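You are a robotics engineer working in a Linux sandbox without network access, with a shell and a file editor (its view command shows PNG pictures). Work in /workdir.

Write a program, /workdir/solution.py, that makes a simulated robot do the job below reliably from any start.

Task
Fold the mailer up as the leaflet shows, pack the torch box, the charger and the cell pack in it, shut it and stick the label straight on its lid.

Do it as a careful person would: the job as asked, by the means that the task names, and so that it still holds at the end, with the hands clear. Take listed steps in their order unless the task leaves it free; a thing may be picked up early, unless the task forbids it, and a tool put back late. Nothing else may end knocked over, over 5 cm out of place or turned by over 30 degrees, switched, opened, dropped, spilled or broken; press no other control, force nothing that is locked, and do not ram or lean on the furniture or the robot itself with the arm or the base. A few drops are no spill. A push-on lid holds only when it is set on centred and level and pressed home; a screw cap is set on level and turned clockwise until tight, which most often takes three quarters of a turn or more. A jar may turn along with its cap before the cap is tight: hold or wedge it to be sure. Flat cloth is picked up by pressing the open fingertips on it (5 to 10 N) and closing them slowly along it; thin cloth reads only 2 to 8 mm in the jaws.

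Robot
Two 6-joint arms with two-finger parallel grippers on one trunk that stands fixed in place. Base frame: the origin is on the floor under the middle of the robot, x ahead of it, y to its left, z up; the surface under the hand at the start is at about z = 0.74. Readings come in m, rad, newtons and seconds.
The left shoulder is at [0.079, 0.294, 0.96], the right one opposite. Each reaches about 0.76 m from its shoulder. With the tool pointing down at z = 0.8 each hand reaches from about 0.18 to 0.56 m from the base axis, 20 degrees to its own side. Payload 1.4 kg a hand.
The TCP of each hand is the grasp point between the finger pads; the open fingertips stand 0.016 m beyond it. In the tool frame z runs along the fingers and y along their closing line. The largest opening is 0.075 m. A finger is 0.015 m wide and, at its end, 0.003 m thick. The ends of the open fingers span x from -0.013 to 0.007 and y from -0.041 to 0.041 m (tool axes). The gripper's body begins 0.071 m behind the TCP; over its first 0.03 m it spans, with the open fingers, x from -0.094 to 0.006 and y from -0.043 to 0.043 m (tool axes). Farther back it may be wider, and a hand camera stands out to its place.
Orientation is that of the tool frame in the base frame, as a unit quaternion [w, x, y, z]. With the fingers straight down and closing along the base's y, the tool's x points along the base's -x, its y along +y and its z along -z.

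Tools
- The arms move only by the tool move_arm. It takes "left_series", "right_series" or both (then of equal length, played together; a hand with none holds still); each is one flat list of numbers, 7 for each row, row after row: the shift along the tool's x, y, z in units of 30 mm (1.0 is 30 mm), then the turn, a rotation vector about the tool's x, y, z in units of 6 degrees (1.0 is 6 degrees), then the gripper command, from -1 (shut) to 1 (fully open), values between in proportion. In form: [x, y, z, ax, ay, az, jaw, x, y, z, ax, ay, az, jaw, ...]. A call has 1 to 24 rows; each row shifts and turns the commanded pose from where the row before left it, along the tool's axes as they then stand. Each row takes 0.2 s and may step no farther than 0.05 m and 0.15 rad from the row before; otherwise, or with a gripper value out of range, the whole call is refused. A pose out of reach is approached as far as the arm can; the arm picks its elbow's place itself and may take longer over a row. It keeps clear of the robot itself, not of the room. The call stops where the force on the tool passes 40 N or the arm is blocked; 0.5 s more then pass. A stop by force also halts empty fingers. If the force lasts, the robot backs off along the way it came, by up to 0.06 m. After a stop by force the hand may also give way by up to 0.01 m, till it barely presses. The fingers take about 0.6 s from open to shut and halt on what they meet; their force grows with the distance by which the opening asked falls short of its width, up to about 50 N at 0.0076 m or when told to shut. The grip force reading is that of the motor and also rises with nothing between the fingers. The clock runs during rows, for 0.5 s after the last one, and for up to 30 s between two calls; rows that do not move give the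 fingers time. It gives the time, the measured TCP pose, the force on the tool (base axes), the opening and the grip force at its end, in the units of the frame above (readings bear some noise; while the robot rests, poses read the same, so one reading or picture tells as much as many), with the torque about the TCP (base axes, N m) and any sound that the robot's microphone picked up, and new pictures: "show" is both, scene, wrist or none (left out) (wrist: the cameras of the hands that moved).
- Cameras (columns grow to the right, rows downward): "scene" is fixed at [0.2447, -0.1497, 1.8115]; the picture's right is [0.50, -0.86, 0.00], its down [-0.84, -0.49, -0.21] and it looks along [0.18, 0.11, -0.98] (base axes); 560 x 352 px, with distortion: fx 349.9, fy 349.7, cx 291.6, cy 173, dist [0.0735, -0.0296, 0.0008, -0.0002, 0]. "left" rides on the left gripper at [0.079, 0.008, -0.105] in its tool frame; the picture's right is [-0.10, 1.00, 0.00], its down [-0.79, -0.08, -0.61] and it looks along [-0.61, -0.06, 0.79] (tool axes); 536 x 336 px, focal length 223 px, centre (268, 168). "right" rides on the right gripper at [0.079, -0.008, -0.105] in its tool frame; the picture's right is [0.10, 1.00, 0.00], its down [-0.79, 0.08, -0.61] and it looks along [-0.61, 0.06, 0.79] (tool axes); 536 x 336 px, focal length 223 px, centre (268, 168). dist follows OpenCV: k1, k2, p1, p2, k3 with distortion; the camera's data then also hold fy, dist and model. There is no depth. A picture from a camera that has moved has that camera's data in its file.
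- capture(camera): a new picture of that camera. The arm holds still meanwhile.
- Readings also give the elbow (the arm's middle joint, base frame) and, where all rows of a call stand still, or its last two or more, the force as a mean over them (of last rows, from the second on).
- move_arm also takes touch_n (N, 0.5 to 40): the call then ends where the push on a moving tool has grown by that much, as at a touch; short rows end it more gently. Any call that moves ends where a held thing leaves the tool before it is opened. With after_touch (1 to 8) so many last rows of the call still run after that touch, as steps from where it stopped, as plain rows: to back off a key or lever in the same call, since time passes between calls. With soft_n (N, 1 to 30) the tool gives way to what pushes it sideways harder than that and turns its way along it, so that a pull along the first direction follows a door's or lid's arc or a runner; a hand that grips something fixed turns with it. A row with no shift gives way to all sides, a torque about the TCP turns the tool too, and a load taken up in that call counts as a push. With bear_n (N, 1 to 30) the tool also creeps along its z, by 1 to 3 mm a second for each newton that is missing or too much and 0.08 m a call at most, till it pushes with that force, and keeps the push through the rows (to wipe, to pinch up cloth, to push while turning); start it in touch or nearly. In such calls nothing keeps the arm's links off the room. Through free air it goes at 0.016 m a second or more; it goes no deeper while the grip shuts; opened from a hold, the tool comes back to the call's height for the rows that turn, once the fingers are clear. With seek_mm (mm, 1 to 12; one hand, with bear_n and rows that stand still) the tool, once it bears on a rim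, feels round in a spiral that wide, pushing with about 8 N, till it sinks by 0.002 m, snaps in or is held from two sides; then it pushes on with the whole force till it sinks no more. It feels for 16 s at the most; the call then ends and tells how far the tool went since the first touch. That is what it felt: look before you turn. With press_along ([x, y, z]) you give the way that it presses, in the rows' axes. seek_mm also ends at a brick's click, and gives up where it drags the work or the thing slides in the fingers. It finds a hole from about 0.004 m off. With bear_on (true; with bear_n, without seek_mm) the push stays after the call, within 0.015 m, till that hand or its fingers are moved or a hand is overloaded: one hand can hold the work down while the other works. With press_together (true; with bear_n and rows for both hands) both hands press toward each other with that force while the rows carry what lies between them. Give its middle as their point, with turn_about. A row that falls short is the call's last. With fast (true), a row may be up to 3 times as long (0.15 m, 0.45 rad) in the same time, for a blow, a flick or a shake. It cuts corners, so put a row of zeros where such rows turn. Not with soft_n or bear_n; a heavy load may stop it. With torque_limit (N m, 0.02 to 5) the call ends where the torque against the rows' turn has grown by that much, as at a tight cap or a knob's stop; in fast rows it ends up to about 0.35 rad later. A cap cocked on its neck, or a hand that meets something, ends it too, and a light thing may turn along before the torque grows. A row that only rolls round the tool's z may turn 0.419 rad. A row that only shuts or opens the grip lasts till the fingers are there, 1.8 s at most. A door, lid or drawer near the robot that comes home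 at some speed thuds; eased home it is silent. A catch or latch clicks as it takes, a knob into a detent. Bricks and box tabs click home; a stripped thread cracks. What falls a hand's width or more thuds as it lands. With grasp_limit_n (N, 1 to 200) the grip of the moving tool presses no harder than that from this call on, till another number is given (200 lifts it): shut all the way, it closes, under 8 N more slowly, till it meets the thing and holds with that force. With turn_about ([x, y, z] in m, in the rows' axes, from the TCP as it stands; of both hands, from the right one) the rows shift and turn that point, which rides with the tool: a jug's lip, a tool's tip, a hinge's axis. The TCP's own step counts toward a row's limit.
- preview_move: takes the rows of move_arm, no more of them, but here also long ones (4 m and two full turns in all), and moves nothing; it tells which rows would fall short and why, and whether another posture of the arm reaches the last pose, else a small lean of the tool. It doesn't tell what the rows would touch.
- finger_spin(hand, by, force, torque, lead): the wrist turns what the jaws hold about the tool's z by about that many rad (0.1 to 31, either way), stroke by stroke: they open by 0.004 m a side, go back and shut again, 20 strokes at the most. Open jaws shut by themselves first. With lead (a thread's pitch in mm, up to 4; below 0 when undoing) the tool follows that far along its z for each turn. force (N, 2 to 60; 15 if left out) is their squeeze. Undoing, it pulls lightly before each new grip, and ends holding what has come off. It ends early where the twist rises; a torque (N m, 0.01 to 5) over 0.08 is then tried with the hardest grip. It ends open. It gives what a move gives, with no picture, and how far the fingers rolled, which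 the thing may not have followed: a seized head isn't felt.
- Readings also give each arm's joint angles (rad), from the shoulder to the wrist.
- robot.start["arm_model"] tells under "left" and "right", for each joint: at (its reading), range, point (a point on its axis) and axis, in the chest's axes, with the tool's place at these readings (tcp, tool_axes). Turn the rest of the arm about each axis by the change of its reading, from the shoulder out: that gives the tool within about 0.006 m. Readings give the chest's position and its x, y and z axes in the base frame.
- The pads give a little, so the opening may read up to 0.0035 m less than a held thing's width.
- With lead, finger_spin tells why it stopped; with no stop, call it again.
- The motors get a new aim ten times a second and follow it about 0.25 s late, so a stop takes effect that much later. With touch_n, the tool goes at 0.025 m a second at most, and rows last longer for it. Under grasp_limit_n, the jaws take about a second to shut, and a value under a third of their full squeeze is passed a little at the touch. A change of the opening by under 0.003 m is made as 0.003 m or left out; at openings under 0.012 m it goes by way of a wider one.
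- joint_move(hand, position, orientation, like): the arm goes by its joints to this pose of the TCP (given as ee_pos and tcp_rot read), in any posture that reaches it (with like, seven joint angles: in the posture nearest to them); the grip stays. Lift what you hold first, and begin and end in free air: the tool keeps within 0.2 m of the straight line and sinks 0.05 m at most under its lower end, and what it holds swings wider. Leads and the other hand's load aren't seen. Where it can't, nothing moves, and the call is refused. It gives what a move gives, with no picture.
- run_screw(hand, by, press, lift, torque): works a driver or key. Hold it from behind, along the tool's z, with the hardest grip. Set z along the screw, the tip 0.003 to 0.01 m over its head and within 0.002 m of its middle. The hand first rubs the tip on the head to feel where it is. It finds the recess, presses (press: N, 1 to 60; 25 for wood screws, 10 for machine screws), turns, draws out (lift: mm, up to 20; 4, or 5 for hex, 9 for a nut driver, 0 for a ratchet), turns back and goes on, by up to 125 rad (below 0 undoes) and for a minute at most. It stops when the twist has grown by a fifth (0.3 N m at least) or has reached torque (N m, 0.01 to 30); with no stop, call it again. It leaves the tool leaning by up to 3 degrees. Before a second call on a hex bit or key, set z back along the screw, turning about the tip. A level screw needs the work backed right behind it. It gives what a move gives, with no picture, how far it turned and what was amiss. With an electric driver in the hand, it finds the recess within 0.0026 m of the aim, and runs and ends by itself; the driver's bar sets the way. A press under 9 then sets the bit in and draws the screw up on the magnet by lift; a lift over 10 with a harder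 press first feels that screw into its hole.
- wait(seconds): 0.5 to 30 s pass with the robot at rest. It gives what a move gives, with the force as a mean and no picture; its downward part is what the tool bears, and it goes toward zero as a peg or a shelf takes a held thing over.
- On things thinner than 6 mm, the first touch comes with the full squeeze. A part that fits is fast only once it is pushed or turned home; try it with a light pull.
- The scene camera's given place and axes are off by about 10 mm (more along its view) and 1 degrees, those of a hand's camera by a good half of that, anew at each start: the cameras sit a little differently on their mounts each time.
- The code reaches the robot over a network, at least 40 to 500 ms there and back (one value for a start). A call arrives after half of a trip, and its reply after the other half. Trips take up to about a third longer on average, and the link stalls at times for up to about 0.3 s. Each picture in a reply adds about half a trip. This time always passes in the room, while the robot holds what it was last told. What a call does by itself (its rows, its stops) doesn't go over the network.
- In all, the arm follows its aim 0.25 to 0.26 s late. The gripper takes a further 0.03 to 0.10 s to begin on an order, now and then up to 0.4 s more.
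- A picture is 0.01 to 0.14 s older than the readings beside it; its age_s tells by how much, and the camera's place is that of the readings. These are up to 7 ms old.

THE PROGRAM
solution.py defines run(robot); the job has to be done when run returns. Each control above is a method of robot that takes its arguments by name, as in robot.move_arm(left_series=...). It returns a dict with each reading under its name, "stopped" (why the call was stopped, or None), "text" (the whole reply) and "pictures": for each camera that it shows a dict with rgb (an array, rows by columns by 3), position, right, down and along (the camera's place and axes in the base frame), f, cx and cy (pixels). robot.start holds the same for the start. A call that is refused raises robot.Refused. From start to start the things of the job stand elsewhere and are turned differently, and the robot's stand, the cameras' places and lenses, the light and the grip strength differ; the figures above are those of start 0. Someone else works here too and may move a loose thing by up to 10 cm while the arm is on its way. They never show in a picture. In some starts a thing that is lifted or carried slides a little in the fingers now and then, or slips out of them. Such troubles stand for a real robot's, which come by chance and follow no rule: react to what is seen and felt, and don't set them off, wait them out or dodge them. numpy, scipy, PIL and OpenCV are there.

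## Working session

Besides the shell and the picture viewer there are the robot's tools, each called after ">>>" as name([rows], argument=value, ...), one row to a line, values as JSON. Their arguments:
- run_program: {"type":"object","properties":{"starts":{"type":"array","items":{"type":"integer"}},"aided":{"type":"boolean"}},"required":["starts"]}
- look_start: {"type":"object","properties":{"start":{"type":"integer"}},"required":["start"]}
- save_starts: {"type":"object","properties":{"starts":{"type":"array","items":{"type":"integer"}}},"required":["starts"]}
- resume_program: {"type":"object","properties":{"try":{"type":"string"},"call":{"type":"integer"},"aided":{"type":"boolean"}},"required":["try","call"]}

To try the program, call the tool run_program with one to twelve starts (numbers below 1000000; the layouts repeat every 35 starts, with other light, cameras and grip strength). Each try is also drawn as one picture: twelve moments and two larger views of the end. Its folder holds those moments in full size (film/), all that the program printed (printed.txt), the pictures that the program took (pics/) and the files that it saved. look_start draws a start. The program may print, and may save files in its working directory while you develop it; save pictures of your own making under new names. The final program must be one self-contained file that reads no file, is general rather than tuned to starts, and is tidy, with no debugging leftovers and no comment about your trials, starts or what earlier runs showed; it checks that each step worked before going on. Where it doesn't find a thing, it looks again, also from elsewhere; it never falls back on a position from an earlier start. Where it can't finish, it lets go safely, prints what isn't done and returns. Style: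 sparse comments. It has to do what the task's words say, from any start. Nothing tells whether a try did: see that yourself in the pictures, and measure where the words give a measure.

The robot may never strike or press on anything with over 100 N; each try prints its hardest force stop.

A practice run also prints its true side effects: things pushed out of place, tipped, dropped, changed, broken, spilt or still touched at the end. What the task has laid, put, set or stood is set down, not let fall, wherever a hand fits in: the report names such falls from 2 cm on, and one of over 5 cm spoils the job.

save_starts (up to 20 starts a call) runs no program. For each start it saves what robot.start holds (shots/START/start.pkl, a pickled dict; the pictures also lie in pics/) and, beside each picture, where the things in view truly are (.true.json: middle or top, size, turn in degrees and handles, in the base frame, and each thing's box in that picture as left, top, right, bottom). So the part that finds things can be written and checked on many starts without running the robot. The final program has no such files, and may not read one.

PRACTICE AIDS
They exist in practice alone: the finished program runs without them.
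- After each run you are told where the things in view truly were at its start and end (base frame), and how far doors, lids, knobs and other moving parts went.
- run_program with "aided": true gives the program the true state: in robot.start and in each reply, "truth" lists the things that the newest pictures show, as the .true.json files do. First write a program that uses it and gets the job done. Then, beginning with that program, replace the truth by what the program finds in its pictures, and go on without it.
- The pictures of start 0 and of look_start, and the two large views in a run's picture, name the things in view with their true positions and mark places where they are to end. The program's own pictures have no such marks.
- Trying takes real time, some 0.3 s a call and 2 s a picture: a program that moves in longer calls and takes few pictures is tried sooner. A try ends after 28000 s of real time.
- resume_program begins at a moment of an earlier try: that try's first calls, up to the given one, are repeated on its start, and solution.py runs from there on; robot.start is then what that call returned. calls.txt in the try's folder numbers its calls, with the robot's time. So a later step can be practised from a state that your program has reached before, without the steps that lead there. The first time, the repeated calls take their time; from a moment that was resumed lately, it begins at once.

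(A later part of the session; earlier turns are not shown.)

```bash
cd /workdir && cat card.py world.py hands.py sites.py
```

```text
# The mailer: panel -> (parent, hinge point, way out from the hinge, outline), flat, in mm; u is right, v toward the lid.
def box(u0, u1, v0, v1):
    return [(u0, v0), (u1, v0), (u1, v1), (u0, v1)]


def blank():
    panels = {'floor': (None, (0, 61.5), (0, -1), box(-98.3, 98.3, -61.5, 61.5)),
              'F': ('floor', (0, -61.5), (0, -1), box(-95, 95, -123.5, -61.5)),
              'B': ('floor', (0, 61.5), (0, 1), box(-95, 95, 61.5, 124.2)),
              'lid': ('B', (0, 124.2), (0, 1), box(-87, 87, 124.2, 244)),
              'tuck': ('lid', (0, 244), (0, 1), [(82, 244), (82, 283), (76, 295), (64, 302),
                                                 (-64, 302), (-76, 295), (-82, 283), (-82, 244)])}
    ear = vec([95, 65], [148, 65], [151, 68], [151, 107], [127, 120.5], [95, 123])
    wing = vec([87, 127], [100, 131], [112, 140], [125, 156], [140, 179], [140, 221], [87, 239])
    for s, n in ((-1, 'L'), (1, 'R')):
        for name, parent, outline in ((n + 'o', 'floor', box(98.3, 161.4, -62.5, 62.5)),
                                      (n + 't', n + 'o', box(161.4, 168.1, -60, 60)),
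                                      (n + 'i', n + 't', [(168.1, -59), (228.5, -56.5), (228.5, 56.5), (168.1, 59)]),
                                      (f'e{n}B', 'B', ear), (f'e{n}F', 'F', ear * [1, -1]), ('w' + n, 'lid', wing)):
            outline = np.array(outline, float)
            panels[name] = (parent, (s * outline[0, 0], 0), (s, 0), outline * [s, 1])
    return {k: (p, vec(*h, 1.5) / 1000, np.cross(vec(*d, 0), EZ), np.c_[o, np.full(len(o), 1.5)] / 1000)
            for k, (p, h, d, o) in panels.items()}


PANELS = blank()
NAMES = list(PANELS)


def fold(angles):
    """Each panel's motion from the flat blank, for hinge angles in degrees."""
    out = {None: np.eye(4)}
    for name, (parent, point, axis, _) in PANELS.items():
        out[name] = out[parent] @ about(point, axis * rad(angles.get(name, 0)))
    del out[None]
    return out


def frames(M, angles):
    return M @ np.array(list(fold(angles).values()))


CORNERS = np.array([o[np.linspace(0, len(o) - 0.01, 8).astype(int)] for *_, o in PANELS.values()])
OUTLINES = CORNERS[..., :2]


def card_gap(balls, M, angles):
    """The room between each ball and each panel."""
    back = np.linalg.inv(frames(M, angles))
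    p = np.einsum('kij,...j->...ki', back[:, :3, :3], balls[..., :3]) + back[:, :3, 3]
    edge = np.roll(OUTLINES, -1, 1) - OUTLINES
    d = p[..., None, :2] - OUTLINES
    along = np.clip((d * edge).sum(-1) / ((edge * edge).sum(-1) + 1e-12), 0, 1)
    side = edge[..., 0] * d[..., 1] - edge[..., 1] * d[..., 0]
    outside = (side > 0).any(-1) & (side < 0).any(-1)
    beside = norm(d - along[..., None] * edge, axis=-1).min(-1) * outside
    return np.hypot(beside, p[..., 2] - 0.0015) - 0.0015 - balls[..., 3:]


def block_gap(balls, P, size):
    """The room between each ball and a block that stands at P."""
    p = np.abs(apply(inv(P), balls[..., :3]) - EZ * size[2] / 2) - np.array(size) / 2
    return norm(np.maximum(p, 0), axis=-1) + np.minimum(p[..., :2].max(-1), 0) * (p[..., 2] < 0) - balls[..., 3]


SIZE = {'torch box': (0.04, 0.072, 0.026), 'charger': (0.032, 0.08, 0.022), 'cell pack': (0.036, 0.052, 0.024),
        'feeder': (0.12, 0.142, 0.078), 'leaflet': (0.4, 2, 0.3)}
ITEMS = ('torch box', 'charger', 'cell pack')


def aside(hand, z=0.95):
    return frame([0.31, 0.36 * SIDE[hand], z], DOWN)


class Room(Rig):
    """Knows where things are, and leads the arms round them."""

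    def __init__(self, robot):
        super().__init__(robot)
        self.M, self.angle, self.things, self.level, self.wall = None, {}, {}, TABLE + 0.085, -0.5
        self.load, self.girth = {h: np.zeros((0, 4)) for h in HANDS}, {h: 0 for h in HANDS}

    def arm(self, hand, T, jaw):
        return np.vstack([placed(T, self.load[hand]), body(hand, T, jaw)])

    def room(self, hand, poses, jaw):
        """For each pose, the least room between the arm and anything else."""
        balls = np.array([self.arm(hand, T, jaw) for T in poses])
        mate = OTHER[hand]
        gaps = [gap(balls, self.arm(mate, self.pose(mate), self.jaw[mate])), *((balls[..., 1:3] - balls[..., 3:]).min(1) - [self.wall, self.level]).T]
        if self.M is not None:
            gaps.append(card_gap(balls[:, :-3], self.M, self.angle).min(axis=(1, 2)))
        gaps += [block_gap(balls, P, SIZE[name]).min(-1) for name, P in self.things.items()]
        return np.min(gaps, axis=0)

    def route(self, hand, goal, jaw, margin):
        """By how much the best way to the goal misses the margin, and its poses."""
        start = self.cmd[hand]
        ends = self.room(hand, [start, goal], jaw)
        slack = min(0.004, self.reach(hand, goal), self.reach(hand, start))

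        def lay(stops):
            q = [ik(hand, T)[0] for T in stops]
            path = []
            for a, b, T in zip(q, q[1:], stops[1:]):
                n = int(np.abs(b - a).max() / 0.09) + 1
                path += [fk(hand, a + (b - a) * i / n) for i in range(1, n)] + [T]
            return path

        def shortfall(path):
            away = np.array([[spread(T, E) for T in path] for E in (start, goal)])
            need = np.minimum(margin, (ends[:, None] + 0.2 * away).min(0) - 0.003)
            return max(0, (need - self.room(hand, path, jaw)).max(), 3 * (slack - min(self.reach(hand, T) for T in path)))

        def steps_off(E, room):
            lifts = [vec(-x, y * SIDE[hand], z) for x in (0, 0.05) for y in (0, 0.08, 0.16) for z in (0, 0.05, 0.11)][1:]
            offers = [frame(d) @ E for d in lifts] + [E @ frame(-EZ * 0.07)]
            return [[]] + [[T] for T in offers if self.reach(hand, T) > 0.005 and self.room(hand, [T], jaw)[0] > min(margin, room + 0.008)]

        direct = lay([start, goal])
        best = (shortfall(direct), direct)
        if best[0] > 0:
            leave, come = steps_off(start, ends[0]), steps_off(goal, ends[1])
            between = [[], [aside(hand, 0.88)], [aside(hand, 0.96)]]
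            ways = [[start, *a, *m, *b, goal] for a in leave for b in come for m in between]
            q = {id(T): ik(hand, T)[0] for way in leave + come + between + [[start, goal]] for T in way}
            ways.sort(key=lambda way: sum(norm((q[id(a)] - q[id(b)]) * [2, 2, 2, 1, 1, 0.5]) for a, b in zip(way, way[1:])))
            for way in ways[1:10] + ways[10::max(1, len(ways) // 50)]:
                path = lay(way)
                best = min(best, (shortfall(path), path), key=lambda b: b[0])
                if best[0] == 0:
                    break
        return best

    def check_load(self, hand):
        if self.girth[hand] and self.width(hand) < self.girth[hand] - 0.012:
            raise Slipped

    def travel(self, hand, goal, jaw=None, exact=True):
        """Through free air to the goal; there the command is matched to the pose again."""
        jaw = self.jaw[hand] if jaw is None else jaw
        for margin in (0.025, 0.045, 0.07):
            miss, path = self.route(hand, goal, max(jaw, self.jaw[hand]), margin)
            if miss > 0.002: self.say('ROUTE', hand, miss)  #d
            self.go(hand, [(T, jaw) for T in path], step=0.04, turn=0.14, rest=1, tries=1)
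            self.check_load(hand)
            if not self.stopped and spread(self.pose(hand), goal) < 0.04:
                break
            self.cmd[hand] = self.pose(hand)
        else:
            raise Stuck(f'the {hand} arm cannot get through')
        if exact and spread(self.pose(hand), goal) > 0.002:
            self.cmd[hand] = self.pose(hand)
            self.go(hand, goal, step=0.01, rest=1)


FLIP_U, FLIP_Y = np.diag([-1., 1, 1]), np.diag([1., -1, 1])
NOTHING = np.zeros((0, 4))


def raised(T, height):
    return frame(EZ * height) @ T


def grasps(leans, sides=(0,), backs=(90, -90)):
    """The tool's frames on an item that it takes."""
    turns = [ori(back, lean, side) for side in sides for lean in leans for back in backs]
    return [frame(vec(0, 0, 0.005) - R @ TIP + R[:, 0] * [1, 1, 0] * 0.004, R) for R in turns]


def span(name, G):
    return SIZE[name][int(abs(G[1, 1]) > 0.7)]


class Hands(Eyes):
    """Moves that are told in the mailer's frame, and the handling of the items."""

    def pushing(self, hand, T, force, point=TIP):
        """The command that pushes from T with `force`, or with as much of it as is within reach."""
        for share in (1, 0.9, 0.8, 0.7, 0.6, 0.4):
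            command = forcing(hand, T, share * force, point)
            if self.reach(hand, command) > 0.002:
                break
        return command

    def at(self, hand, u, v, z, turn, finger=0, push=(0, 0, 0), point=None):
        """Command for a fingertip at (u, v, z) mm that pushes with `push`; given for the left hand, mirrored for the right."""
        p, R, tip, push = vec(u, v, z) / 1000, ori(*turn), TIP + EY * finger / 1000, vec(*push)
        if hand == 'right':
            p, R, tip, push = FLIP_U @ p, FLIP_U @ R @ FLIP_Y, FLIP_Y @ tip, FLIP_U @ push
        T = self.M @ frame(p - R @ tip, R)
        return self.pushing(hand, T, self.M[:3, :3] @ push, tip if point is None else point) if push.any() else T

    def tip(self, hand, finger=0):
        return apply(inv(self.M) @ self.pose(hand), TIP + EY * finger / 1000 * SIDE[hand]) * 1000 * [SIDE[hand], 1, 1]

    def settle(self, hand, T, tries=2):
        """Corrects the command until the measured pose is T."""
        for _ in range(tries):
            if spread(self.pose(hand), T) > 0.0025:
                self.go(hand, self.cmd[hand] @ inv(self.pose(hand)) @ T, step=0.01)

    def fits(self, hand, poses, jaw, skip=None):
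        """The least margin of some poses, to the arm's reach and to the things on the table."""
        reach = min(self.reach(hand, T) for T in poses)
        if reach < 0:
            return reach
        balls = np.vstack([body(hand, T, jaw) for T in poses])
        gaps = [block_gap(balls, P, SIZE[name]).min() for name, P in self.things.items() if name != skip]
        return min(reach, (balls[:, 1] - balls[:, 3]).min() - self.wall, *gaps)

    def best_grasp(self, name, places, offers, hands=HANDS):
        """The margin, hand and grasp that suit an item at all these places."""
        best = (-9, None, None)
        for k, G in enumerate(offers):
            for hand in hands:
                margin = min(self.fits(hand, [raised(P @ G, h) for P in places for h in (0, 0.04)], span(name, G) + 0.025, name), 0.025)
                margin *= 1 - 0.006 * k - max(0, -places[0][1, 3] * SIDE[hand])
                best = max(best, (margin, hand, G), key=lambda b: b[0])
        return best

    def still_there(self, hand, name):
        """Looks at a thing from close by; true if it lies about where it was seen."""
        before = self.things[name]
        self.record('hover', [hand], name=name)  #d
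        P = self.spot(name, [hand], 0.14)
        P = self.spot(name, ['scene'], 0.14) if P is None else P
        if P is None:
            self.mirages.append((name, before[:2, 3]))
            self.stand_off(hand)
            self.find(name)
            return False
        self.things[name] = P if P[:3, 0] @ before[:3, 0] > 0 else P @ flat(0, 0, np.pi, 0)
        self.say('hover', name, P, self.off(name, P))  #d
        return spread(self.things[name], before) < 0.04

    def hover(self, hand, name, T, jaw):
        self.travel(hand, raised(T @ frame(-EZ * 0.05), 0.02), jaw)
        return self.still_there(hand, name)

    def pick(self, hand, name, G):
        """Takes an item; gives the tool's frame on it, or None."""
        size = SIZE[name]
        if not self.hover(hand, name, self.things[name] @ G, span(name, G) + 0.028):
            return None
        P = self.things[name]
        self.go(hand, raised(P @ G, 0.03), step=0.015, rest=1)
        again = self.spot(name, [hand], 0.14)
        self.record('hover', [hand], name=name)  #d
        if again is not None and norm(again[:2, 3] - P[:2, 3]) > 0.008:
            self.things[name] = again
            return None
        self.settle(hand, raised(P @ G, 0.03), 1)
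        self.go(hand, raised(self.cmd[hand], -0.029), step=0.008, rest=1)
        self.go(hand, (self.cmd[hand], 0), rest=6, grasp_limit_n=12)
        self.say('pick', name, apply(inv(P) @ self.pose(hand), TIP) * 1000, self.width(hand))  #d
        if not self.holds(hand, span(name, G)):
            self.go(hand, [(self.cmd[hand], 0.075)] * 3 + [raised(self.cmd[hand], 0.06)])
            return None
        held = inv(P) @ self.pose(hand)
        tip, across = apply(held, TIP), np.round(G[:3, 1])
        held = frame(-across * (tip @ across)) @ about(tip, np.cross(held[:3, 1], across)) @ held
        del self.things[name]
        self.girth[hand] = span(name, G)
        self.load[hand] = placed(inv(held), vec(*[[0, y * (size[1] - size[0]) / 2, size[2] / 2, size[0] / 2] for y in (-1, 0, 1)]))
        return held

    def holds(self, hand, width, give=0.008):
        return -give < self.width(hand) - width < 0.004

    def release(self, hand, name, P, rise):
        self.check_load(hand)
        self.go(hand, (self.cmd[hand], self.girth[hand] + 0.01), rest=3)
        self.load[hand], self.girth[hand], self.things[name] = NOTHING, 0, P
        self.go(hand, raised(self.cmd[hand], rise), step=0.02)

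    def lift(self, hand):
        self.go(hand, raised(self.cmd[hand], 0.035), step=0.015)
        self.check_load(hand)

    def lose(self, hand, name):
        """An item has slipped out; it lies somewhere under the hand."""
        T = self.pose(hand)
        self.say('SLIPPED', name, hand, self.true_place(name))  #d
        self.record('slipped', CAMERAS, name=name)  #d
        self.load[hand], self.girth[hand], self.things[name] = NOTHING, 0, flat(*T[:2, 3], heading(T) + np.pi / 2)
        self.go(hand, (raised(T, 0.04), 0.04), step=0.02)

    def drag(self, name):
        """Draws an item that is out of reach toward the robot with a fingertip."""
        P = self.things[name]
        hand = 'left' if P[1, 3] > 0 else 'right'
        inward = unit((shoulder(hand) - P[:3, 3]) * [1, 1, 0])
        offers = [ori(deg(np.arctan2(-inward[1], -inward[0])), lean) for lean in (20, 30, 40, 50, 60)]

        def on(R, way=0, z=0):
            return frame(self.things[name][:3, 3] + inward * (way + 0.005) + EZ * (SIZE[name][2] + z) - R @ TIP, R)
        R = max(offers, key=lambda R: min(self.fits(hand, [on(R), on(R, 0, 0.04)], 0, name), 0.025))
        way = np.clip(norm((shoulder(hand) - P[:3, 3])[:2]) - 0.44, 0.05, 0.15)
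        if self.hover(hand, name, on(R), 0.06):
            self.go(hand, [(on(R, 0, 0.03), 0), on(R, 0, 0.012)], step=0.012)
            self.go(hand, [on(R)] + [forcing(hand, on(R, s), -EZ * 4 + inward * 2 * (s > 0), TIP) for s in (0, way)], step=0.008)
            self.go(hand, raised(self.pose(hand), 0.06), step=0.015)
            self.things[name] = frame(inward * way) @ self.things[name]

    def parking(self, name, keep_out):
        """The nearest free place from which an item can be packed; None if it lies at such a place."""
        P, size = self.things[name], vec(*SIZE[name])
        bare = self.bare.copy()
        for item in ITEMS:
            if item in self.things:
                bare |= block_gap(np.dstack([PLAN, np.full(PLAN.shape, [TABLE, 0.02])]), self.things[item], SIZE[item]) < 0
        bare = cv2.morphologyEx(np.uint8(bare), cv2.MORPH_CLOSE, np.ones((3, 3)))
        space = cv2.distanceTransform(bare, cv2.DIST_L2, 3) * PLAN_STEP
        offers = [(0, P)]
        for x, y in PLAN[::4, ::4][space[::4, ::4] > 0.055]:
            if max(self.foot - 0.46, 0.27) < x < 0.56 and self.wall + 0.1 < y < 0.62 and y * P[1, 3] > 0:
                away = np.arctan2(y - 0.3 * np.sign(y), x - 0.06) - np.pi / 2
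                offers += [(0.05 + norm([x, y] - P[:2, 3]) + 0.05 * abs(turn), flat(x, y, away + turn)) for turn in (0, -0.6, 0.6)]
        others = np.vstack([keep_out] + [placed(Q, vec(*[[0, y, 0.02, 0.035] for y in (-0.025, 0.025)]))
                                         for item, Q in self.things.items() if item in ITEMS and item != name])
        best = (-1, P)
        for _, Q in sorted(offers, key=lambda o: o[0]):
            near = others[norm(others[:, :2] - Q[:2, 3], axis=1) < 0.15]
            margin = min([*block_gap(near, Q, size), 0.02])
            if margin > best[0]:
                margin = min(margin, self.best_grasp(name, [Q], grasps([35, 30]), ['left' if Q[1, 3] > 0 else 'right'])[0])
                best = max(best, (margin + 0.011 * (Q is P), Q), key=lambda b: b[0])
            if best[0] > 0.0175:
                break
        self.say('parking', name, best[0], best[1])  #d
        return None if best[1] is P else best[1]

    def park(self, name, keep_out):
        """Sets an item where it is out of the way and well to take."""
        for _ in range(8):
            Q = self.parking(name, keep_out)
            if Q is None:
                return
            P, offers = self.things[name], grasps((20, 35, 5, -10, 50), (0, 10, -10), (90, -90, 0, 180)[:4 if SIZE[name][1] < 0.06 else 2])
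            margin, hand, G, Q = max(((*self.best_grasp(name, [P, end], offers), end) for end in (Q, Q @ flat(0, 0, np.pi, 0))), key=lambda b: b[0])
            self.say('grasp', hand, margin)  #d
            if margin < 0.004 and norm((P[:3, 3] - shoulder('left' if P[1, 3] > 0 else 'right'))[:2]) > 0.48:
                self.drag(name)
            else:
                held = self.pick(hand, name, G)
                if held is not None:
                    try:
                        self.lift(hand)
                        self.travel(hand, raised(Q @ held, 0.035))
                        self.go(hand, raised(Q @ held, -0.002), step=0.007, rest=1)
                        self.release(hand, name, Q, 0.05)
                    except Slipped:
                        self.lose(hand, name)
            self.stand_off(hand)
            self.find(name)
        raise Stuck(f'the {name} could not be set aside')


L, R = HANDS
WALLS = {'F': 90, 'B': 55}
# Pairs of notches that cage the flat blank between two fingertips: each tip's place (mm) and its way out.
NOTCHES = [[(s * u, v, s * 0.7, 0.7), (-s * 156.5, -68, -s * 0.7, -0.7)] for u, v in ((156.5, 68), (87.5, 245)) for s in (1, -1)]
NOTCHES.append([(s * 104, 127.8, s * 1.5, 0.55) for s in (1, -1)])
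HOLD_FRONT, HOLD_SIDE = [(-62, -61, 36, (0, 27, 0)), (-100, -61, 110, (0, 27, 0))], [(-95, -8, 25, (90, 32, 0))]
HOLD_EARS = [(-95, 30, 85, (90, 53, 0)), (-95, 50, 100, (90, 0, 0)), (-130, -6, -32, (90, 42, 7))]
AT_EARS = [(-185, 80, 14, (62, 14, -58)), (-133, 56, 27, (32, 42, -58)), (-128, -80, 42, (0, 32, 10)), (-128, -80, 92, (0, 32, 10))]
AT_SIDE = [(-153, -90, -65, (86, 25, 11)), (-265, 16, 14, (90, 25, -58)), (-190, 16, 22, (90, 25, -62)),
           (-75, 24, -8, (90, 46, 0)), (-95, 24, 90, (90, 50, 0))]
AT_WINGS = [(-80, 20, 146, (102, 30, 0)), (-154, 66, 198, (5, 30, -3)), (-37, 0, 90, (90, 35, 0)), (-160, 45, 130, (0, 78, 8)), (-55, 35, 130, (0, 78, 8))]
# Each stage: where the mailer would best lie, its hinges, and the left and right hands' most telling poses.
STAGES = {
    'flat': ((0.38, 0.05), {}, [(-175, 92, 53, (90, -8, -42)), (-190, 92, 10, (90, -8, -42)), (-59, -41, 57, (90, 0, -68)),
                                (-30, 160, 190, (90, 42, 0)), (-175, 196, 10, (90, 20, -55))],
             [(-63, -78, -47, (0, -6, 25)), (-25, 25, 30, (90, 22, -15)), (-90, -55, 190, (0, 27, 34))]),
    'left ears': ((0.39, 0.03), WALLS, AT_EARS + HOLD_FRONT, HOLD_FRONT + [(-62, -42, 28, (0, 27, -35))]),
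    'right ears': ((0.39, 0.05), WALLS, HOLD_FRONT, AT_EARS),
    'left side': ((0.45, 0.05), {**WALLS, 'B': 90}, AT_SIDE + HOLD_FRONT, HOLD_EARS),
    'right side': ((0.45, 0.08), {**WALLS, 'B': 90, 'Lo': 90, 'Lt': 90, 'Li': 90}, HOLD_SIDE, AT_SIDE),
    'packing': ((0.41, 0.02), {**WALLS, 'B': 90, **{s + p: 90 for s in 'LR' for p in 'oti'}},
                AT_WINGS + [(10, 61.5, 214, (0, 42, 0)), (10, 32, 190, (0, 42, 70))], AT_WINGS + [(-45, 100, 35, (90, 4, -38)), (-10, -62, 120, (0, 10, 68))])}


def card_balls(M, angles):
    """Small balls all over the card."""
    out = []
    for T, corners in zip(frames(M, angles), CORNERS):
        low, high = corners.min(0), corners.max(0)
        us, vs = (np.linspace(low[k], high[k], int((high[k] - low[k]) / 0.025) + 2) for k in (0, 1))
        out.append(apply(T, [[u, v, 0] for u in us for v in vs]))
    return np.pad(np.vstack(out), ((0, 0), (0, 1)))


def least(cost, starts, steps):
    runs = [minimize(cost, x, method='Nelder-Mead', options=dict(initial_simplex=np.vstack([x, x + np.diag(steps)]), maxfev=90)) for x in starts]
    return min(runs, key=lambda run: run.fun).x


class Sites(Hands):
    """Plans where the mailer lies at each stage, and gets it there."""

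    def crowding(self, card, arms=NOTHING):
        """How badly the card and the arms come up against what cannot be moved."""
        balls = np.vstack([card, arms])
        gaps = [block_gap(balls, self.things['feeder'], SIZE['feeder']).min() - 0.01, self.foot - (balls[:, 0] + balls[:, 3]).max() + 0.008,
                card[:, 0].min() - 0.16, (balls[:, 1] - balls[:, 3]).min() - self.wall]
        return sum(max(0, 0.02 - g) + 15 * max(0, 0.01 - g) for g in gaps)

    def site(self, stage):
        """The best place for a stage, and the balls that the card and the arms fill there."""
        home, angles, *specs = STAGES[stage]
        poses = [(hand, inv(self.M) @ self.at(hand, *spec)) for hand, some in zip(HANDS, specs) for spec in some]
        card = card_balls(np.eye(4), angles)

        def filled(M):
            return placed(M, card), np.vstack([body(hand, M @ T, 0.05) for hand, T in poses])

        def cost(p):
            M = flat(*p)
            reach = np.array([self.reach(hand, M @ T) for hand, T in poses])
            strain = np.maximum(0.022 - reach, 0).sum() + 5 * np.maximum(0.004 - reach, 0).sum()
            return strain + self.crowding(*filled(M)) + 0.4 * (((p - [*home, -np.pi / 2]) * [1.5, 1, 0.3]) ** 2).sum()
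        grid = [vec(home[0] + x, y, rad(yaw)) for x in (0, -0.03) for y in np.arange(-0.06, 0.3, 0.04) for yaw in (-90, -80)]
        p = least(cost, sorted(grid, key=cost)[:2], [0.015, 0.02, -0.08])
        self.say('site', stage, flat(*p), cost(p), min(self.reach(hand, flat(*p) @ T) for hand, T in poses), self.crowding(*filled(flat(*p))))  #d
        return flat(*p), np.vstack(filled(flat(*p)))

    def strokes(self, goal):
        """The flat blank's places on its way to the goal."""
        turn = wrap(heading(goal) - heading(self.M))
        count, card, way = int(abs(turn) / 0.7) + 1, card_balls(np.eye(4), {}), [self.M]
        for k in range(1, count):
            def place(p):
                return flat(*p, heading(self.M) + turn * k / count) @ frame(-EY * 0.06)

            def cost(p):
                swept = [place(p), blend(way[-1], place(p), 0.5), blend(place(p), goal, 0.5 if k == count - 1 else 0)]
                return sum(self.crowding(placed(M, card)) for M in swept) + 0.4 * norm(p - [0.44, 0.06]) ** 2
            way.append(place(least(cost, [apply(way[-1], EY * 0.06)[:2]], [0.02, 0.03])))
        return way[1:] + [goal]

    def plan(self):
        """Chooses the sites and clears the items out of them."""
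        self.sites, keep_out = {}, []
        for stage in STAGES:
            self.sites[stage], balls = self.site(stage)
            keep_out.append(balls)
        way = [self.M] + self.strokes(self.sites['flat'])
        keep_out += [card_balls(blend(A, B, s), {}) for A, B in zip(way, way[1:]) for s in (0.25, 0.5, 0.75, 1)]
        self.keep_out = np.vstack(keep_out)
        for name in sorted(ITEMS, key=lambda name: self.things[name][0, 3]):
            self.park(name, self.keep_out[self.keep_out[:, 2] - self.keep_out[:, 3] < TABLE + 0.05])

    def in_notch(self, M, notch, turn, z=-3, out=0):
        u, v, du, dv = notch
        return frame(apply(M, vec(u + out * du, v + out * dv, z) / 1000) - turn @ TIP, turn)

    def caging(self, places, notches):
        """The margin with which the hands can follow two notches through some places, and each hand's notch and turn."""
        notches = sorted(notches, key=lambda notch: -apply(places[1], vec(*notch[:2], 0) / 1000)[1])
        plan, margins = {}, []
        for hand, notch in zip(HANDS, notches):
            x, y, _ = apply(places[1], vec(*notch[:2], 0) / 1000) - shoulder(hand)
            best = (-9, None)
            for k, (off, lean) in enumerate((off, lean) for off in (0, -45, 45, -90, 90) for lean in (20, 32, 44)):
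                turn = ori(deg(np.arctan2(y, x)) + off * SIDE[hand], lean)
                if best[0] < 0.025 - 3e-4 * k:
                    poses = [self.in_notch(M, notch, turn, z) for M in places for z in (0, 50)]
                    best = max(best, (min(self.fits(hand, poses, 0), 0.025) - 3e-4 * k, turn), key=lambda b: b[0])
            plan[hand] = notch, best[1]
            margins.append(best[0])
        margins += [gap(*(body(h, self.in_notch(M, *plan[h])) for h in HANDS)) - 0.03 for M in places]
        return min(margins), plan

    def stroke(self, goal):
        end, offers = self.strokes(goal)[0], []
        for share in (1, 0.7, 0.45, 0.25):
            places = [blend(self.M, end, share * s) for s in (0, 0.5, 1)]
            offers += [(*self.caging(places, notches), places[2]) for notches in NOTCHES]
            best = max(offers, key=lambda offer: offer[0] - 0.006 * (offer[1][L][0] in NOTCHES[-1]))
            if best[0] > 0.008:
                break
        self.say('stroke', share, best[0], best[2])  #d
        return best[1:]

    def slide(self, goal):
        """Slides the flat blank toward the goal, between two fingertips that stand in notches of its outline."""
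        plan, end = self.stroke(goal)

        def both(*way):
            return {h: [self.in_notch(M, *plan[h], *more) for M, *more in way] for h in HANDS}
        for h in HANDS:
            self.travel(h, self.in_notch(self.M, *plan[h], 50, 10), 0)
        if not self.unmoved():
            return
        self.move(**both((self.M, 14, 10)), step=0.02)
        self.move(**both((self.M, -3, 10), (self.M, -3, -2)), step=0.005)
        self.move(**both(*[(blend(self.M, end, s),) for s in np.linspace(0.2, 1, 5)]), step=0.012, rest=1)
        aim = end
        for k in range(3):
            self.M = frame(np.mean([(self.pose(h) - self.in_notch(aim, *plan[h]))[:3, 3] for h in HANDS], 0) * [1, 1, 0]) @ aim
            self.look(shift=10)
            self.say('lag', self.M, *[self.tip(h) * [SIDE[h], 1, 1] - [*plan[h][0][:2], 0] for h in HANDS])  #d
            if k == 2 or not 0.009 < spread(self.M, end) < 0.05:
                break
            aim = end @ inv(self.M) @ aim
            self.move(**both((aim,)), step=0.008, rest=1)
        self.move(**{h: [raised(self.pose(h), z) for z in (0.002, 0.015, 0.09)] for h in HANDS}, step=0.02)
        if self.look().quality < 0.6:
            self.refind()
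        self.say('slid', end)  #d

    def refind(self):
        for hand in HANDS:
            self.stand_off(hand)
        self.find_blank()

    def unmoved(self, **expected):
        """Whether the mailer still lies where the hands were sent to."""
        before = self.M
        if self.look(**expected).quality < 0.5:
            self.refind()
            return False
        return spread(before, self.M) < 0.015

    def approach(self, left=None, right=None, **expected):
        """Brings the hands up to the mailer, and anew if it was moved meanwhile."""
        for _ in range(4):
            for hand, goal in zip(HANDS, (left, right)):
                if goal:
                    self.travel(hand, *goal())
            if self.unmoved(**expected):
                return
        raise Stuck('the mailer does not stay in its place')
```

```bash
cd /workdir && cat job.py
```

```text
# The hand's lean along a back ear's way round its hinge, with the back wall at 55 and at 90 degrees.
EAR_ANGLES = (-18, 25, 70, 105, 140, 180)
EAR_TURNS = vec([(62, 14, -59), (30, 42, -59), (33, 51, -35), (28, 48, -9), (26, 45, 11), (26, 42, 30)],
                [(84, 14, -59), (48, 39, -50), (62, 52, -39), (43, 55, 2), (21, 42, 23), (11, 16, 44)])

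# Rolling a side flap: the hand's swing and lean, its opening, the outer fingertip (mm), and its push inward and down (N).
ROLL = [(62, 40, 70, -135, 16, 36, 0, 0), (62, 40, 70, -100, 16, 38, 4, 0), (45, 43, 62, -100, 17, 38, 4, 4), (25, 47, 55, -100, 19, 35, 4, 6),
        (10, 50, 48, -100, 22, 28, 3, 8), (0, 50, 38, -100, 24, 22, 2, 9), (0, 50, 27, -100, 24, 21, 1, 7)]


class Job(Sites):
    def until(self, what, done, step, tries=3):
        for _ in range(tries):
            if done():
                return
            step()
        if not done():
            raise Stuck('could not ' + what)

    def land(self, hand, u, v, turn, finger=0):
        self.go(hand, self.at(hand, u, v, 16, turn, finger), step=0.02)
        self.go(hand, self.at(hand, u, v, -8, turn, finger), step=0.005, rest=1)
        return self.tip(hand, finger)[2]

    def pin(self, hand, u, v, turn, force=20):
        self.land(hand, u, v, turn)
        self.go(hand, self.pushing(hand, self.pose(hand), -EZ * force), step=0.012, tries=0)
        self.say('pin', hand)  #d

    def unpin(self, hand, rise=0.04):
        self.go(hand, [raised(self.pose(hand), 0.003), raised(self.pose(hand), rise)], step=0.02)

    def on_panel(self, name, u, v, z=1.5, **angles):
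        """Where a point of the flat blank now is (mm)."""
        return apply(fold({**self.angle, **angles})[name], vec(u, v, z) / 1000) * 1000

    def lift_ear(self):
        """Drags the left back ear up by its edge."""
        turn, finger, v = (90, 15, -12), 35, 85
        at = lambda u, z: self.at(L, u, v, z, turn, finger)
        z = self.land(L, -165, v, turn, finger)
        self.go(L, [at(-165, z - 3), at(-121, z - 3)], step=0.008)
        self.go(L, [at(-117, z + 20), at(-105, z + 45)])
        self.go(L, at(-175, z + 45), step=0.02)
        self.look(['scene', L], 3, eLB=(15, 10), B=(0, 2))
        self.say('ear', L, z)  #d

    def raise_back(self):
        """Turns the back wall up a little by its ear, and presses the ear flat again."""
        pin = (-25, 25, (90, 22, -15))
        self.travel(R, self.at(R, *pin[:2], 50, pin[2]), 0)
        self.travel(L, self.at(L, -165, 85, 50, (90, 15, -12), 35), 0.07)
        if not self.unmoved():
            return
        self.pin(R, *pin)
        self.until('lift an ear', lambda: self.angle['eLB'] > 12, self.lift_ear, 4)
        turn, finger, v = (90, -8, -42), 20, 92
        self.go(L, (self.at(L, -190, v, 40, turn, finger), 0.04))
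        z = self.land(L, -172, v, turn, finger)
        self.go(L, [self.at(L, u, v, z + 1, turn, finger) for u in (-165, -116)], step=0.008)
        G = self.at(L, -104, v, z + 12, turn)
        self.go(L, (G, 0), step=0.004, rest=3, grasp_limit_n=30)
        self.say('grip', L, z)  #d
        swing = lambda a: self.M @ fold({'B': a})['B'] @ inv(self.M) @ G
        self.go(L, [swing(a) for a in (15, 30, 45, 60, 45, 25)], step=0.008, turn=0.08)
        self.go(L, [(swing(25), 0.02), swing(25), swing(25) @ frame(-EZ * 0.07)], step=0.015)
        self.say('swung')  #d
        press = lambda v, z: self.at(L, -138, v, z, (90, 5, -20))
        self.go(L, [(press(74, 65), 0), press(74, 35)])
        self.go(L, press(77, 4), step=0.008, rest=1)
        self.say('flat', L)  #d
        self.go(L, [press(76, 40), press(85, 80)])
        self.unpin(R)
        self.look(B=(16, 8), eLB=(5, 8))
        self.say('raised')  #d

    def behind_lid(self, a, force=0, out=0):
        """A finger behind the lid, on its way round the back wall's hinge."""
        s, c, r = np.sin(rad(a)), np.cos(rad(a)), np.interp(a, [50, 100], [135, 112])
        turn = (90, np.interp(a, [0, 60], [20, 0]), np.interp(a, [25, 60], [-55, -70]))
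        return self.at(L, np.interp(a, [0, 60], [-80, -58]) - out, 61.5 + r * c, r * s + 3, turn, 0, (0, -force * s, force * c))

    def leave_lid(self, *angles):
        exits = [T for T in (self.behind_lid(angles[-1], out=out) for out in (125, 100, 70, 40)) if self.reach(L, T) > 0.004]
        self.go(L, [self.behind_lid(a) for a in angles] + exits[:1], step=0.025)

    def fold_back(self):
        """Gets a finger under the lid and lays the back wall well over."""
        pin, first = (-50, -42, (0, -7, 36)), max(1, self.angle['B'] - 30)
        self.travel(R, self.at(R, *pin[:2], 50, pin[2]), 0)
        self.travel(L, raised(self.behind_lid(first, out=110), 0.04), 0)
        if not self.unmoved():
            return
        self.pin(R, *pin)
        self.go(L, [self.behind_lid(first + 6, out=95), self.behind_lid(first, out=80), self.behind_lid(first)], step=0.01)
        self.say('in', L)  #d
        self.go(L, [self.behind_lid(a, a / 40 * (a > 50)) for a in (10, 20, 30, 45, 60, 75, 90, 105, 120, 135) if a > first], step=0.02, rest=1)
        self.say(135, L)  #d
        self.leave_lid(120, 100, 80, 60, 45)
        self.unpin(R)
        self.look(shift=10, B=(65, 10), lid=(5, 6), tuck=(0, 4), eLB=(5, 6), eRB=(0, 3), wL=(5, 6))
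        self.say('back')  #d

    def tip_over(self):
        """Lays the mailer on its back."""
        B = self.angle['B']

        def lid(a, before=5, u=-20):
            s, c = np.sin(rad(a)), np.cos(rad(a))
            return self.at(L, u, 61.5 + 140 * c - before * s, 140 * s + before * c, (90, 42, 0))
        self.stand_off(R)
        self.travel(L, lid(B, 70, -40), 0)
        self.go(L, lid(B, 20))
        self.go(L, [lid(a) for a in (B - 15, B - 30, 20)], step=0.012)
        self.go(L, [self.at(L, -30, 160, 190, (90, 42, 0)), self.at(L, -220, 100, 230, (70, 30, 0))], step=0.04)
        self.look(shift=10, floor=(B - 6, 8), B=(B - 6, 8), lid=(0, 4))
        self.say('over')  #d

    def on_front(self, hand, bend=90, tilt=0, back=0):
        return self.at(hand, *self.on_panel('F', -62, -95.5, floor=tilt, F=bend), (0, 27, 90 - tilt - bend)) @ frame(-EZ * back)

    def fold_front(self):
        """Takes the front wall of the mailer that lies on its back, and brings it down upright."""
        self.until('tip the mailer over', lambda: self.angle['floor'] > 30, self.tip_over)
        t, F, B = (self.angle[k] for k in ('floor', 'F', 'B'))
        self.stand_off(L)
        self.travel(R, self.on_front(R, F, t, 0.07), 0.075)
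        self.go(R, self.on_front(R, F, t), step=0.025)
        self.go(R, (self.on_front(R, F, t), 0), rest=4, grasp_limit_n=30)
        self.say('grip', R)  #d
        if not self.holds(R, 0.003, 0.002):
            self.go(R, [(self.on_front(R, F, t), 0.075)] * 3 + [self.on_front(R, F, t, 0.07)])
            self.look(shift=15, floor=(t, 15), B=(B, 8))
            return
        way, start = [], self.M
        for s in (0.2, 0.4, 0.6, 0.8, 1):
            self.M = blend(start, self.sites['left ears'], s)
            way.append(self.on_front(R, F + s * (90 - F), t * (1 - s)))
        way += [self.on_front(R, a) for a in (100, 110, 120, 128) if self.reach(R, self.on_front(R, a)) > 0.004]
        self.go(R, way, step=0.02, rest=1)
        self.say('over', len(way), R)  #d
        self.go(R, [*way[:4:-1], self.on_front(R, 80), self.on_front(R)], step=0.02)
        self.settle(R, self.on_front(R))
        self.say('down', R)  #d
        self.holder, self.grip = R, inv(self.M) @ self.on_front(R)
        self.follow()
        self.look(shift=8, F=(90, 3), B=(B, 8), floor=(0, 2))
        self.take_hold(R)

    def hold_front(self, hand):
        """Takes the upright front wall, over from the other hand if that holds it."""
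        self.travel(hand, self.on_front(hand, back=0.07), 0.04)
        if not (self.holder or self.unmoved()):
            return
        self.go(hand, self.on_front(hand), step=0.02)
        self.settle(hand, self.on_front(hand), 1)
        self.go(hand, (self.cmd[hand], 0), rest=4, grasp_limit_n=30)
        self.say('taken', hand)  #d
        if not self.holds(hand, 0.003, 0.002):
            self.let_go(hand, 0.04, 0.07)
            self.look()
            return
        if self.holder:
            self.let_go(self.holder, 0.03, 0.07)
        self.take_hold(hand)

    def take_hold(self, hand):
        self.holder, self.grip = hand, inv(self.M) @ self.pose(hand)

    def follow(self):
        """The held mailer is where the hand has got to."""
        T = self.M @ self.grip
        D = self.pose(self.holder) @ inv(T)
        self.M = frame((apply(D, T[:3, 3]) - T[:3, 3]) * [1, 1, 0]) @ about(T[:3, 3], EZ * rotvec(D[:3, :3])[2]) @ self.M

    def carry(self, stage):
        """Slides the held mailer to a stage's site."""
        goal, hand = self.sites[stage], self.holder
        for near in (0.012, 0.025):
            if spread(self.M, goal) > near:
                if spread(self.M, goal) > 0.04:
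                    self.stand_off(OTHER[hand])
                self.go(hand, [raised(blend(self.M, goal, s) @ self.grip, 0.002) for s in (0.25, 0.5, 0.75, 1)], step=0.02)
                self.settle(hand, goal @ self.grip)
                self.follow()
                self.look(shift=12)
                self.say('carried', goal, hand)  #d
                self.take_hold(hand)

    def hold_side(self, hand):
        at = lambda z: self.at(hand, -95, -8, z, (90, 32, 0))
        self.travel(hand, at(95), 0.034)
        if self.holder or self.unmoved():
            self.go(hand, at(25), step=0.02)
            self.go(hand, (at(25), 0), rest=6, grasp_limit_n=30)
            self.say('hold', hand)  #d
            if self.holds(hand, 0.0095, 0.004):
                self.take_hold(hand)
            else:
                self.let_go(hand, 0.034)
                self.look()

    def let_go(self, hand, jaw=0.04, back=0):
        T = self.pose(hand)
        self.go(hand, [T, (T, jaw), T, T, T @ frame(-EZ * back) if back else raised(T, 0.075)], step=0.025)
        if self.holder == hand:
            self.holder = None

    def round_ear(self, hand, wall, psi, rho=None):
        """A finger on an ear that stands at the angle psi."""
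        v, rho = (81.5, rho or 42) if wall == 'B' else (-91.5, rho or 38)
        turn = (0, 32, np.interp(psi, [0, 90], [10, 0]))
        if wall == 'B':
            turns = EAR_TURNS[0] + (EAR_TURNS[1] - EAR_TURNS[0]) * np.clip((self.angle['B'] - 55) / 35, 0, 1)
            turn = [np.interp(psi, EAR_ANGLES, column) for column in turns.T]
        u, v, z = self.on_panel(wall, -95 - rho * np.cos(rad(psi)), v, 1.5 + rho * np.sin(rad(psi)))
        return self.at(hand, u, v + max(0, 10 - z), max(z, 10), turn)

    def fold_ear(self, hand, wall):
        name = f'e{hand[0].upper()}{wall}'
        way = lambda *a: self.round_ear(hand, wall, *a)
        first = max(self.angle[name] - 22, -18) if wall == 'B' else self.angle[name] - 30
        if wall == 'B':
            self.travel(hand, raised(way(first + 8, 100), 0.02), 0)
            self.go(hand, [way(first + 6, 85), way(first)], step=0.01)
            self.say('behind', hand)  #d
        else:
            self.travel(hand, raised(way(first), 0.06), 0)
        if self.stopped:
            self.follow()
            self.look(shift=10)
            return
        self.go(hand, [way(a) for a in np.linspace(first, 184 if wall == 'B' else 190, 11)], step=0.012)
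        self.say(wall, hand)  #d
        self.go(hand, [way(160), way(130), way(130) @ frame(-EZ * 0.08) if wall == 'B' else raised(way(130), 0.06)], step=0.02)
        self.follow()
        self.look(['scene', hand], 3, B=(self.angle['B'] - 4, 8), **{name: (88, 12)})
        self.say('off')  #d

    def fold_ears(self, hand):
        for wall in 'BF':
            self.until('fold in an ear', lambda: self.angle[f'e{hand[0].upper()}{wall}'] > 72, lambda: self.fold_ear(hand, wall))

    def hold_ears(self):
        """The right hand sets the back wall upright by its ear, which brings its palm down on the front ear."""
        over, ff, grip = self.variant  #d
        self.until('fold in an ear', lambda: self.angle['eRF'] > 82, lambda: self.fold_ear(R, 'F'))
        B = self.angle['B']
        swing = lambda a: self.M @ fold({'B': a - 90 - over})['B'] @ inv(self.M) @ self.at(R, -95, 30, 12, (90, 53, 0))
        self.travel(R, swing(B) @ frame(-EZ * 0.07), 0.036)
        self.go(R, swing(B), step=0.015)
        self.settle(R, swing(B), 1)
        self.go(R, (self.cmd[R], 0), rest=4, grasp_limit_n=grip)
        self.say('ear held', self.variant, R, self.hinge_z())  #d
        if self.holds(R, 0.003, 0.002):
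            for s in (0.25, 0.5, 0.75, 1):
                self.go(R, self.pushing(R, swing(B + s * (90 + over - B)), -EZ * ff * s), step=0.01, turn=0.08)
                self.say('swung', R, self.hinge_z())  #d
            self.go(R, self.pushing(R, swing(90 + over), -EZ * 14, 0.55 * TIP + 0.45 * PALM), step=0.012, rest=2)
            self.follow()
            self.look(shift=4, B=(88, 8), F=(90, 3))
            self.say('palm', R, self.hinge_z())  #d
            if self.angle['B'] > 82:
                self.let_go(L, 0.04, 0.07)
                self.take_hold(R)
                return
        self.let_go(R, 0.036, 0.075)
        self.look(B=(58, 10), eRF=(86, 8))

    def under_flap(self, hand, a, r=100, jaw=0):
        turn = (90, np.interp(a, [15, 65], [25, 40]), -60)
        return self.at(hand, -101 - r * np.cos(rad(a)), 16, 2 + r * np.sin(rad(a)), turn, -jaw / 2), jaw / 1000

    def raise_flap(self, hand):
        """The holder tilts the mailer, so that a finger gets under the side flap; the jaws then open beneath it."""
        n, level, under = hand[0].upper(), self.cmd[self.holder], lambda *a: self.under_flap(hand, *a)
        tilted = about(apply(self.M, EX * 0.099 * SIDE[hand]), self.M[:3, 1] * rad(8) * SIDE[hand]) @ level
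        first = max(self.angle[n + 'o'] - 12, 0)
        self.travel(hand, *under(12 + first, 165))
        self.move(**{hand: under(3.5 + first, 160), self.holder: tilted}, step=0.015, rest=1)
        self.say('tilted', hand)  #d
        self.go(hand, under(6 + first, 105), step=0.015)
        self.say('in', hand)  #d
        self.move(**{hand: [under(20 + first / 2), under(35)], self.holder: level}, step=0.015)
        self.go(hand, [under(50), under(65)] + [under(65, 100, jaw) for jaw in (14, 28, 42, 56, 70)], step=0.015)
        self.follow()
        self.look(['scene', hand], 3, **{n + 'o': (58, 12), n + 't': (10, 8), n + 'i': (8, 8)})
        self.say('up', hand)  #d

    def roll_side(self, hand):
        """One finger stands behind the outer wall, the other rolls the rest of the flap over it and down."""
        holder, level, heavier = self.holder, self.cmd[self.holder], 0
        self.until('raise a side flap', lambda: self.angle[hand[0].upper() + 'o'] > 35, lambda: self.raise_flap(hand))
        if spread(self.cmd[hand], self.under_flap(hand, 65, 100, 70)[0]) > 0.04:
            self.travel(hand, *self.under_flap(hand, 65, 115, 70))
        for side, lean, jaw, u, v, z, inward, down in ROLL:
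            for _ in range(3):
                way = self.at(hand, u, v, z, (90, lean, -side), jaw / 2, (inward, 0, -down - heavier)), jaw / 1000
                brace = self.pushing(holder, level, -self.M[:3, 0] * SIDE[hand] * inward)
                self.insist(**{hand: way, holder: brace}, step=0.012)
                self.say(side, jaw, heavier, hand)  #d
                high = self.tip(hand, jaw / 2)[2] - z
                heavier = np.clip(heavier + 0.2 * high, -4, 9) if down else 0
                if high < 8 or not down:
                    break
        self.go(holder, level, step=0.012)
        self.follow()

    def lock(self, hand):
        """Pinches the rolled wall and presses its tabs home with the palm."""
        at = lambda z, force=0, point=PALM: self.at(hand, -95, 24, z, (90, 50, 0), 0, (0, 0, -force), point)
        n, clicks = hand[0].upper(), self.clicks
        for _ in range(5):
            for squeeze in (25, 35, 48, 48, 48):
                self.insist(**{hand: (at(21), 0)}, step=0.008, rest=6, grasp_limit_n=squeeze)
                self.say('pinch', squeeze, hand)  #d
                if self.width(hand) < 0.0108:
                    break
            for force in (8, 16, 22, 27) if self.width(hand) < 0.013 else ():
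                self.go(hand, (at(14, force), 0), step=0.01, rest=5, grasp_limit_n=10)
                self.say('palm', force, hand)  #d
                if self.clicks > clicks + 1 or self.stopped:
                    break
            if self.clicks > clicks:
                break
            self.go(hand, [at(20), (at(20), 0.032), at(20), at(18, 12, TIP)], step=0.012, rest=2)
            self.say('again', hand)  #d
        self.go(hand, [at(20), (at(20), 0.034), at(20), raised(at(20), 0.07)], step=0.02)
        self.follow()
        self.look(B=(88, 5), F=(89, 3), **{n + 'o': (90, 8), n + 't': (82, 8), n + 'i': (98, 12), f'e{n}F': (90, 2), f'e{n}B': (90, 2)})
        self.say('locked', self.clicks - clicks)  #d

    def lock_side(self, hand):
        n = hand[0].upper()

        def step():
            self.roll_side(hand)
            self.lock(hand)
        self.until('lock a side wall', lambda: self.angle[n + 't'] + self.angle[n + 'i'] > 165, step, 2)

    def back_step(self):
        if self.angle['B'] > 10:
            self.fold_back()
        elif spread(self.M, self.sites['flat']) < 0.018:
            self.raise_back()
        else:
            self.slide(self.sites['flat'])

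    def erect(self):
        self.until('fold up the back wall', lambda: self.angle['B'] > 50, self.back_step, 14)
        self.mark('back')  #d
        self.until('fold up the front wall', lambda: self.holder == R, self.fold_front)
        self.mark('front')  #d
        self.fold_ears(L)
        self.until('take over the front wall', lambda: self.holder == L, lambda: self.hold_front(L))
        self.carry('right ears')
        self.fold_ears(R)
        self.mark('ears')  #d
        self.carry('left side')
        self.until('set the back wall upright', lambda: self.holder == R, self.hold_ears, 4)
        self.mark('upright')  #d
        self.lock_side(L)
        self.mark('left')  #d
        self.until('take hold of the left wall', lambda: self.holder == L, lambda: self.hold_side(L))
        self.let_go(R, 0.03)
        self.carry('right side')
        self.lock_side(R)
        self.mark('right')  #d
```

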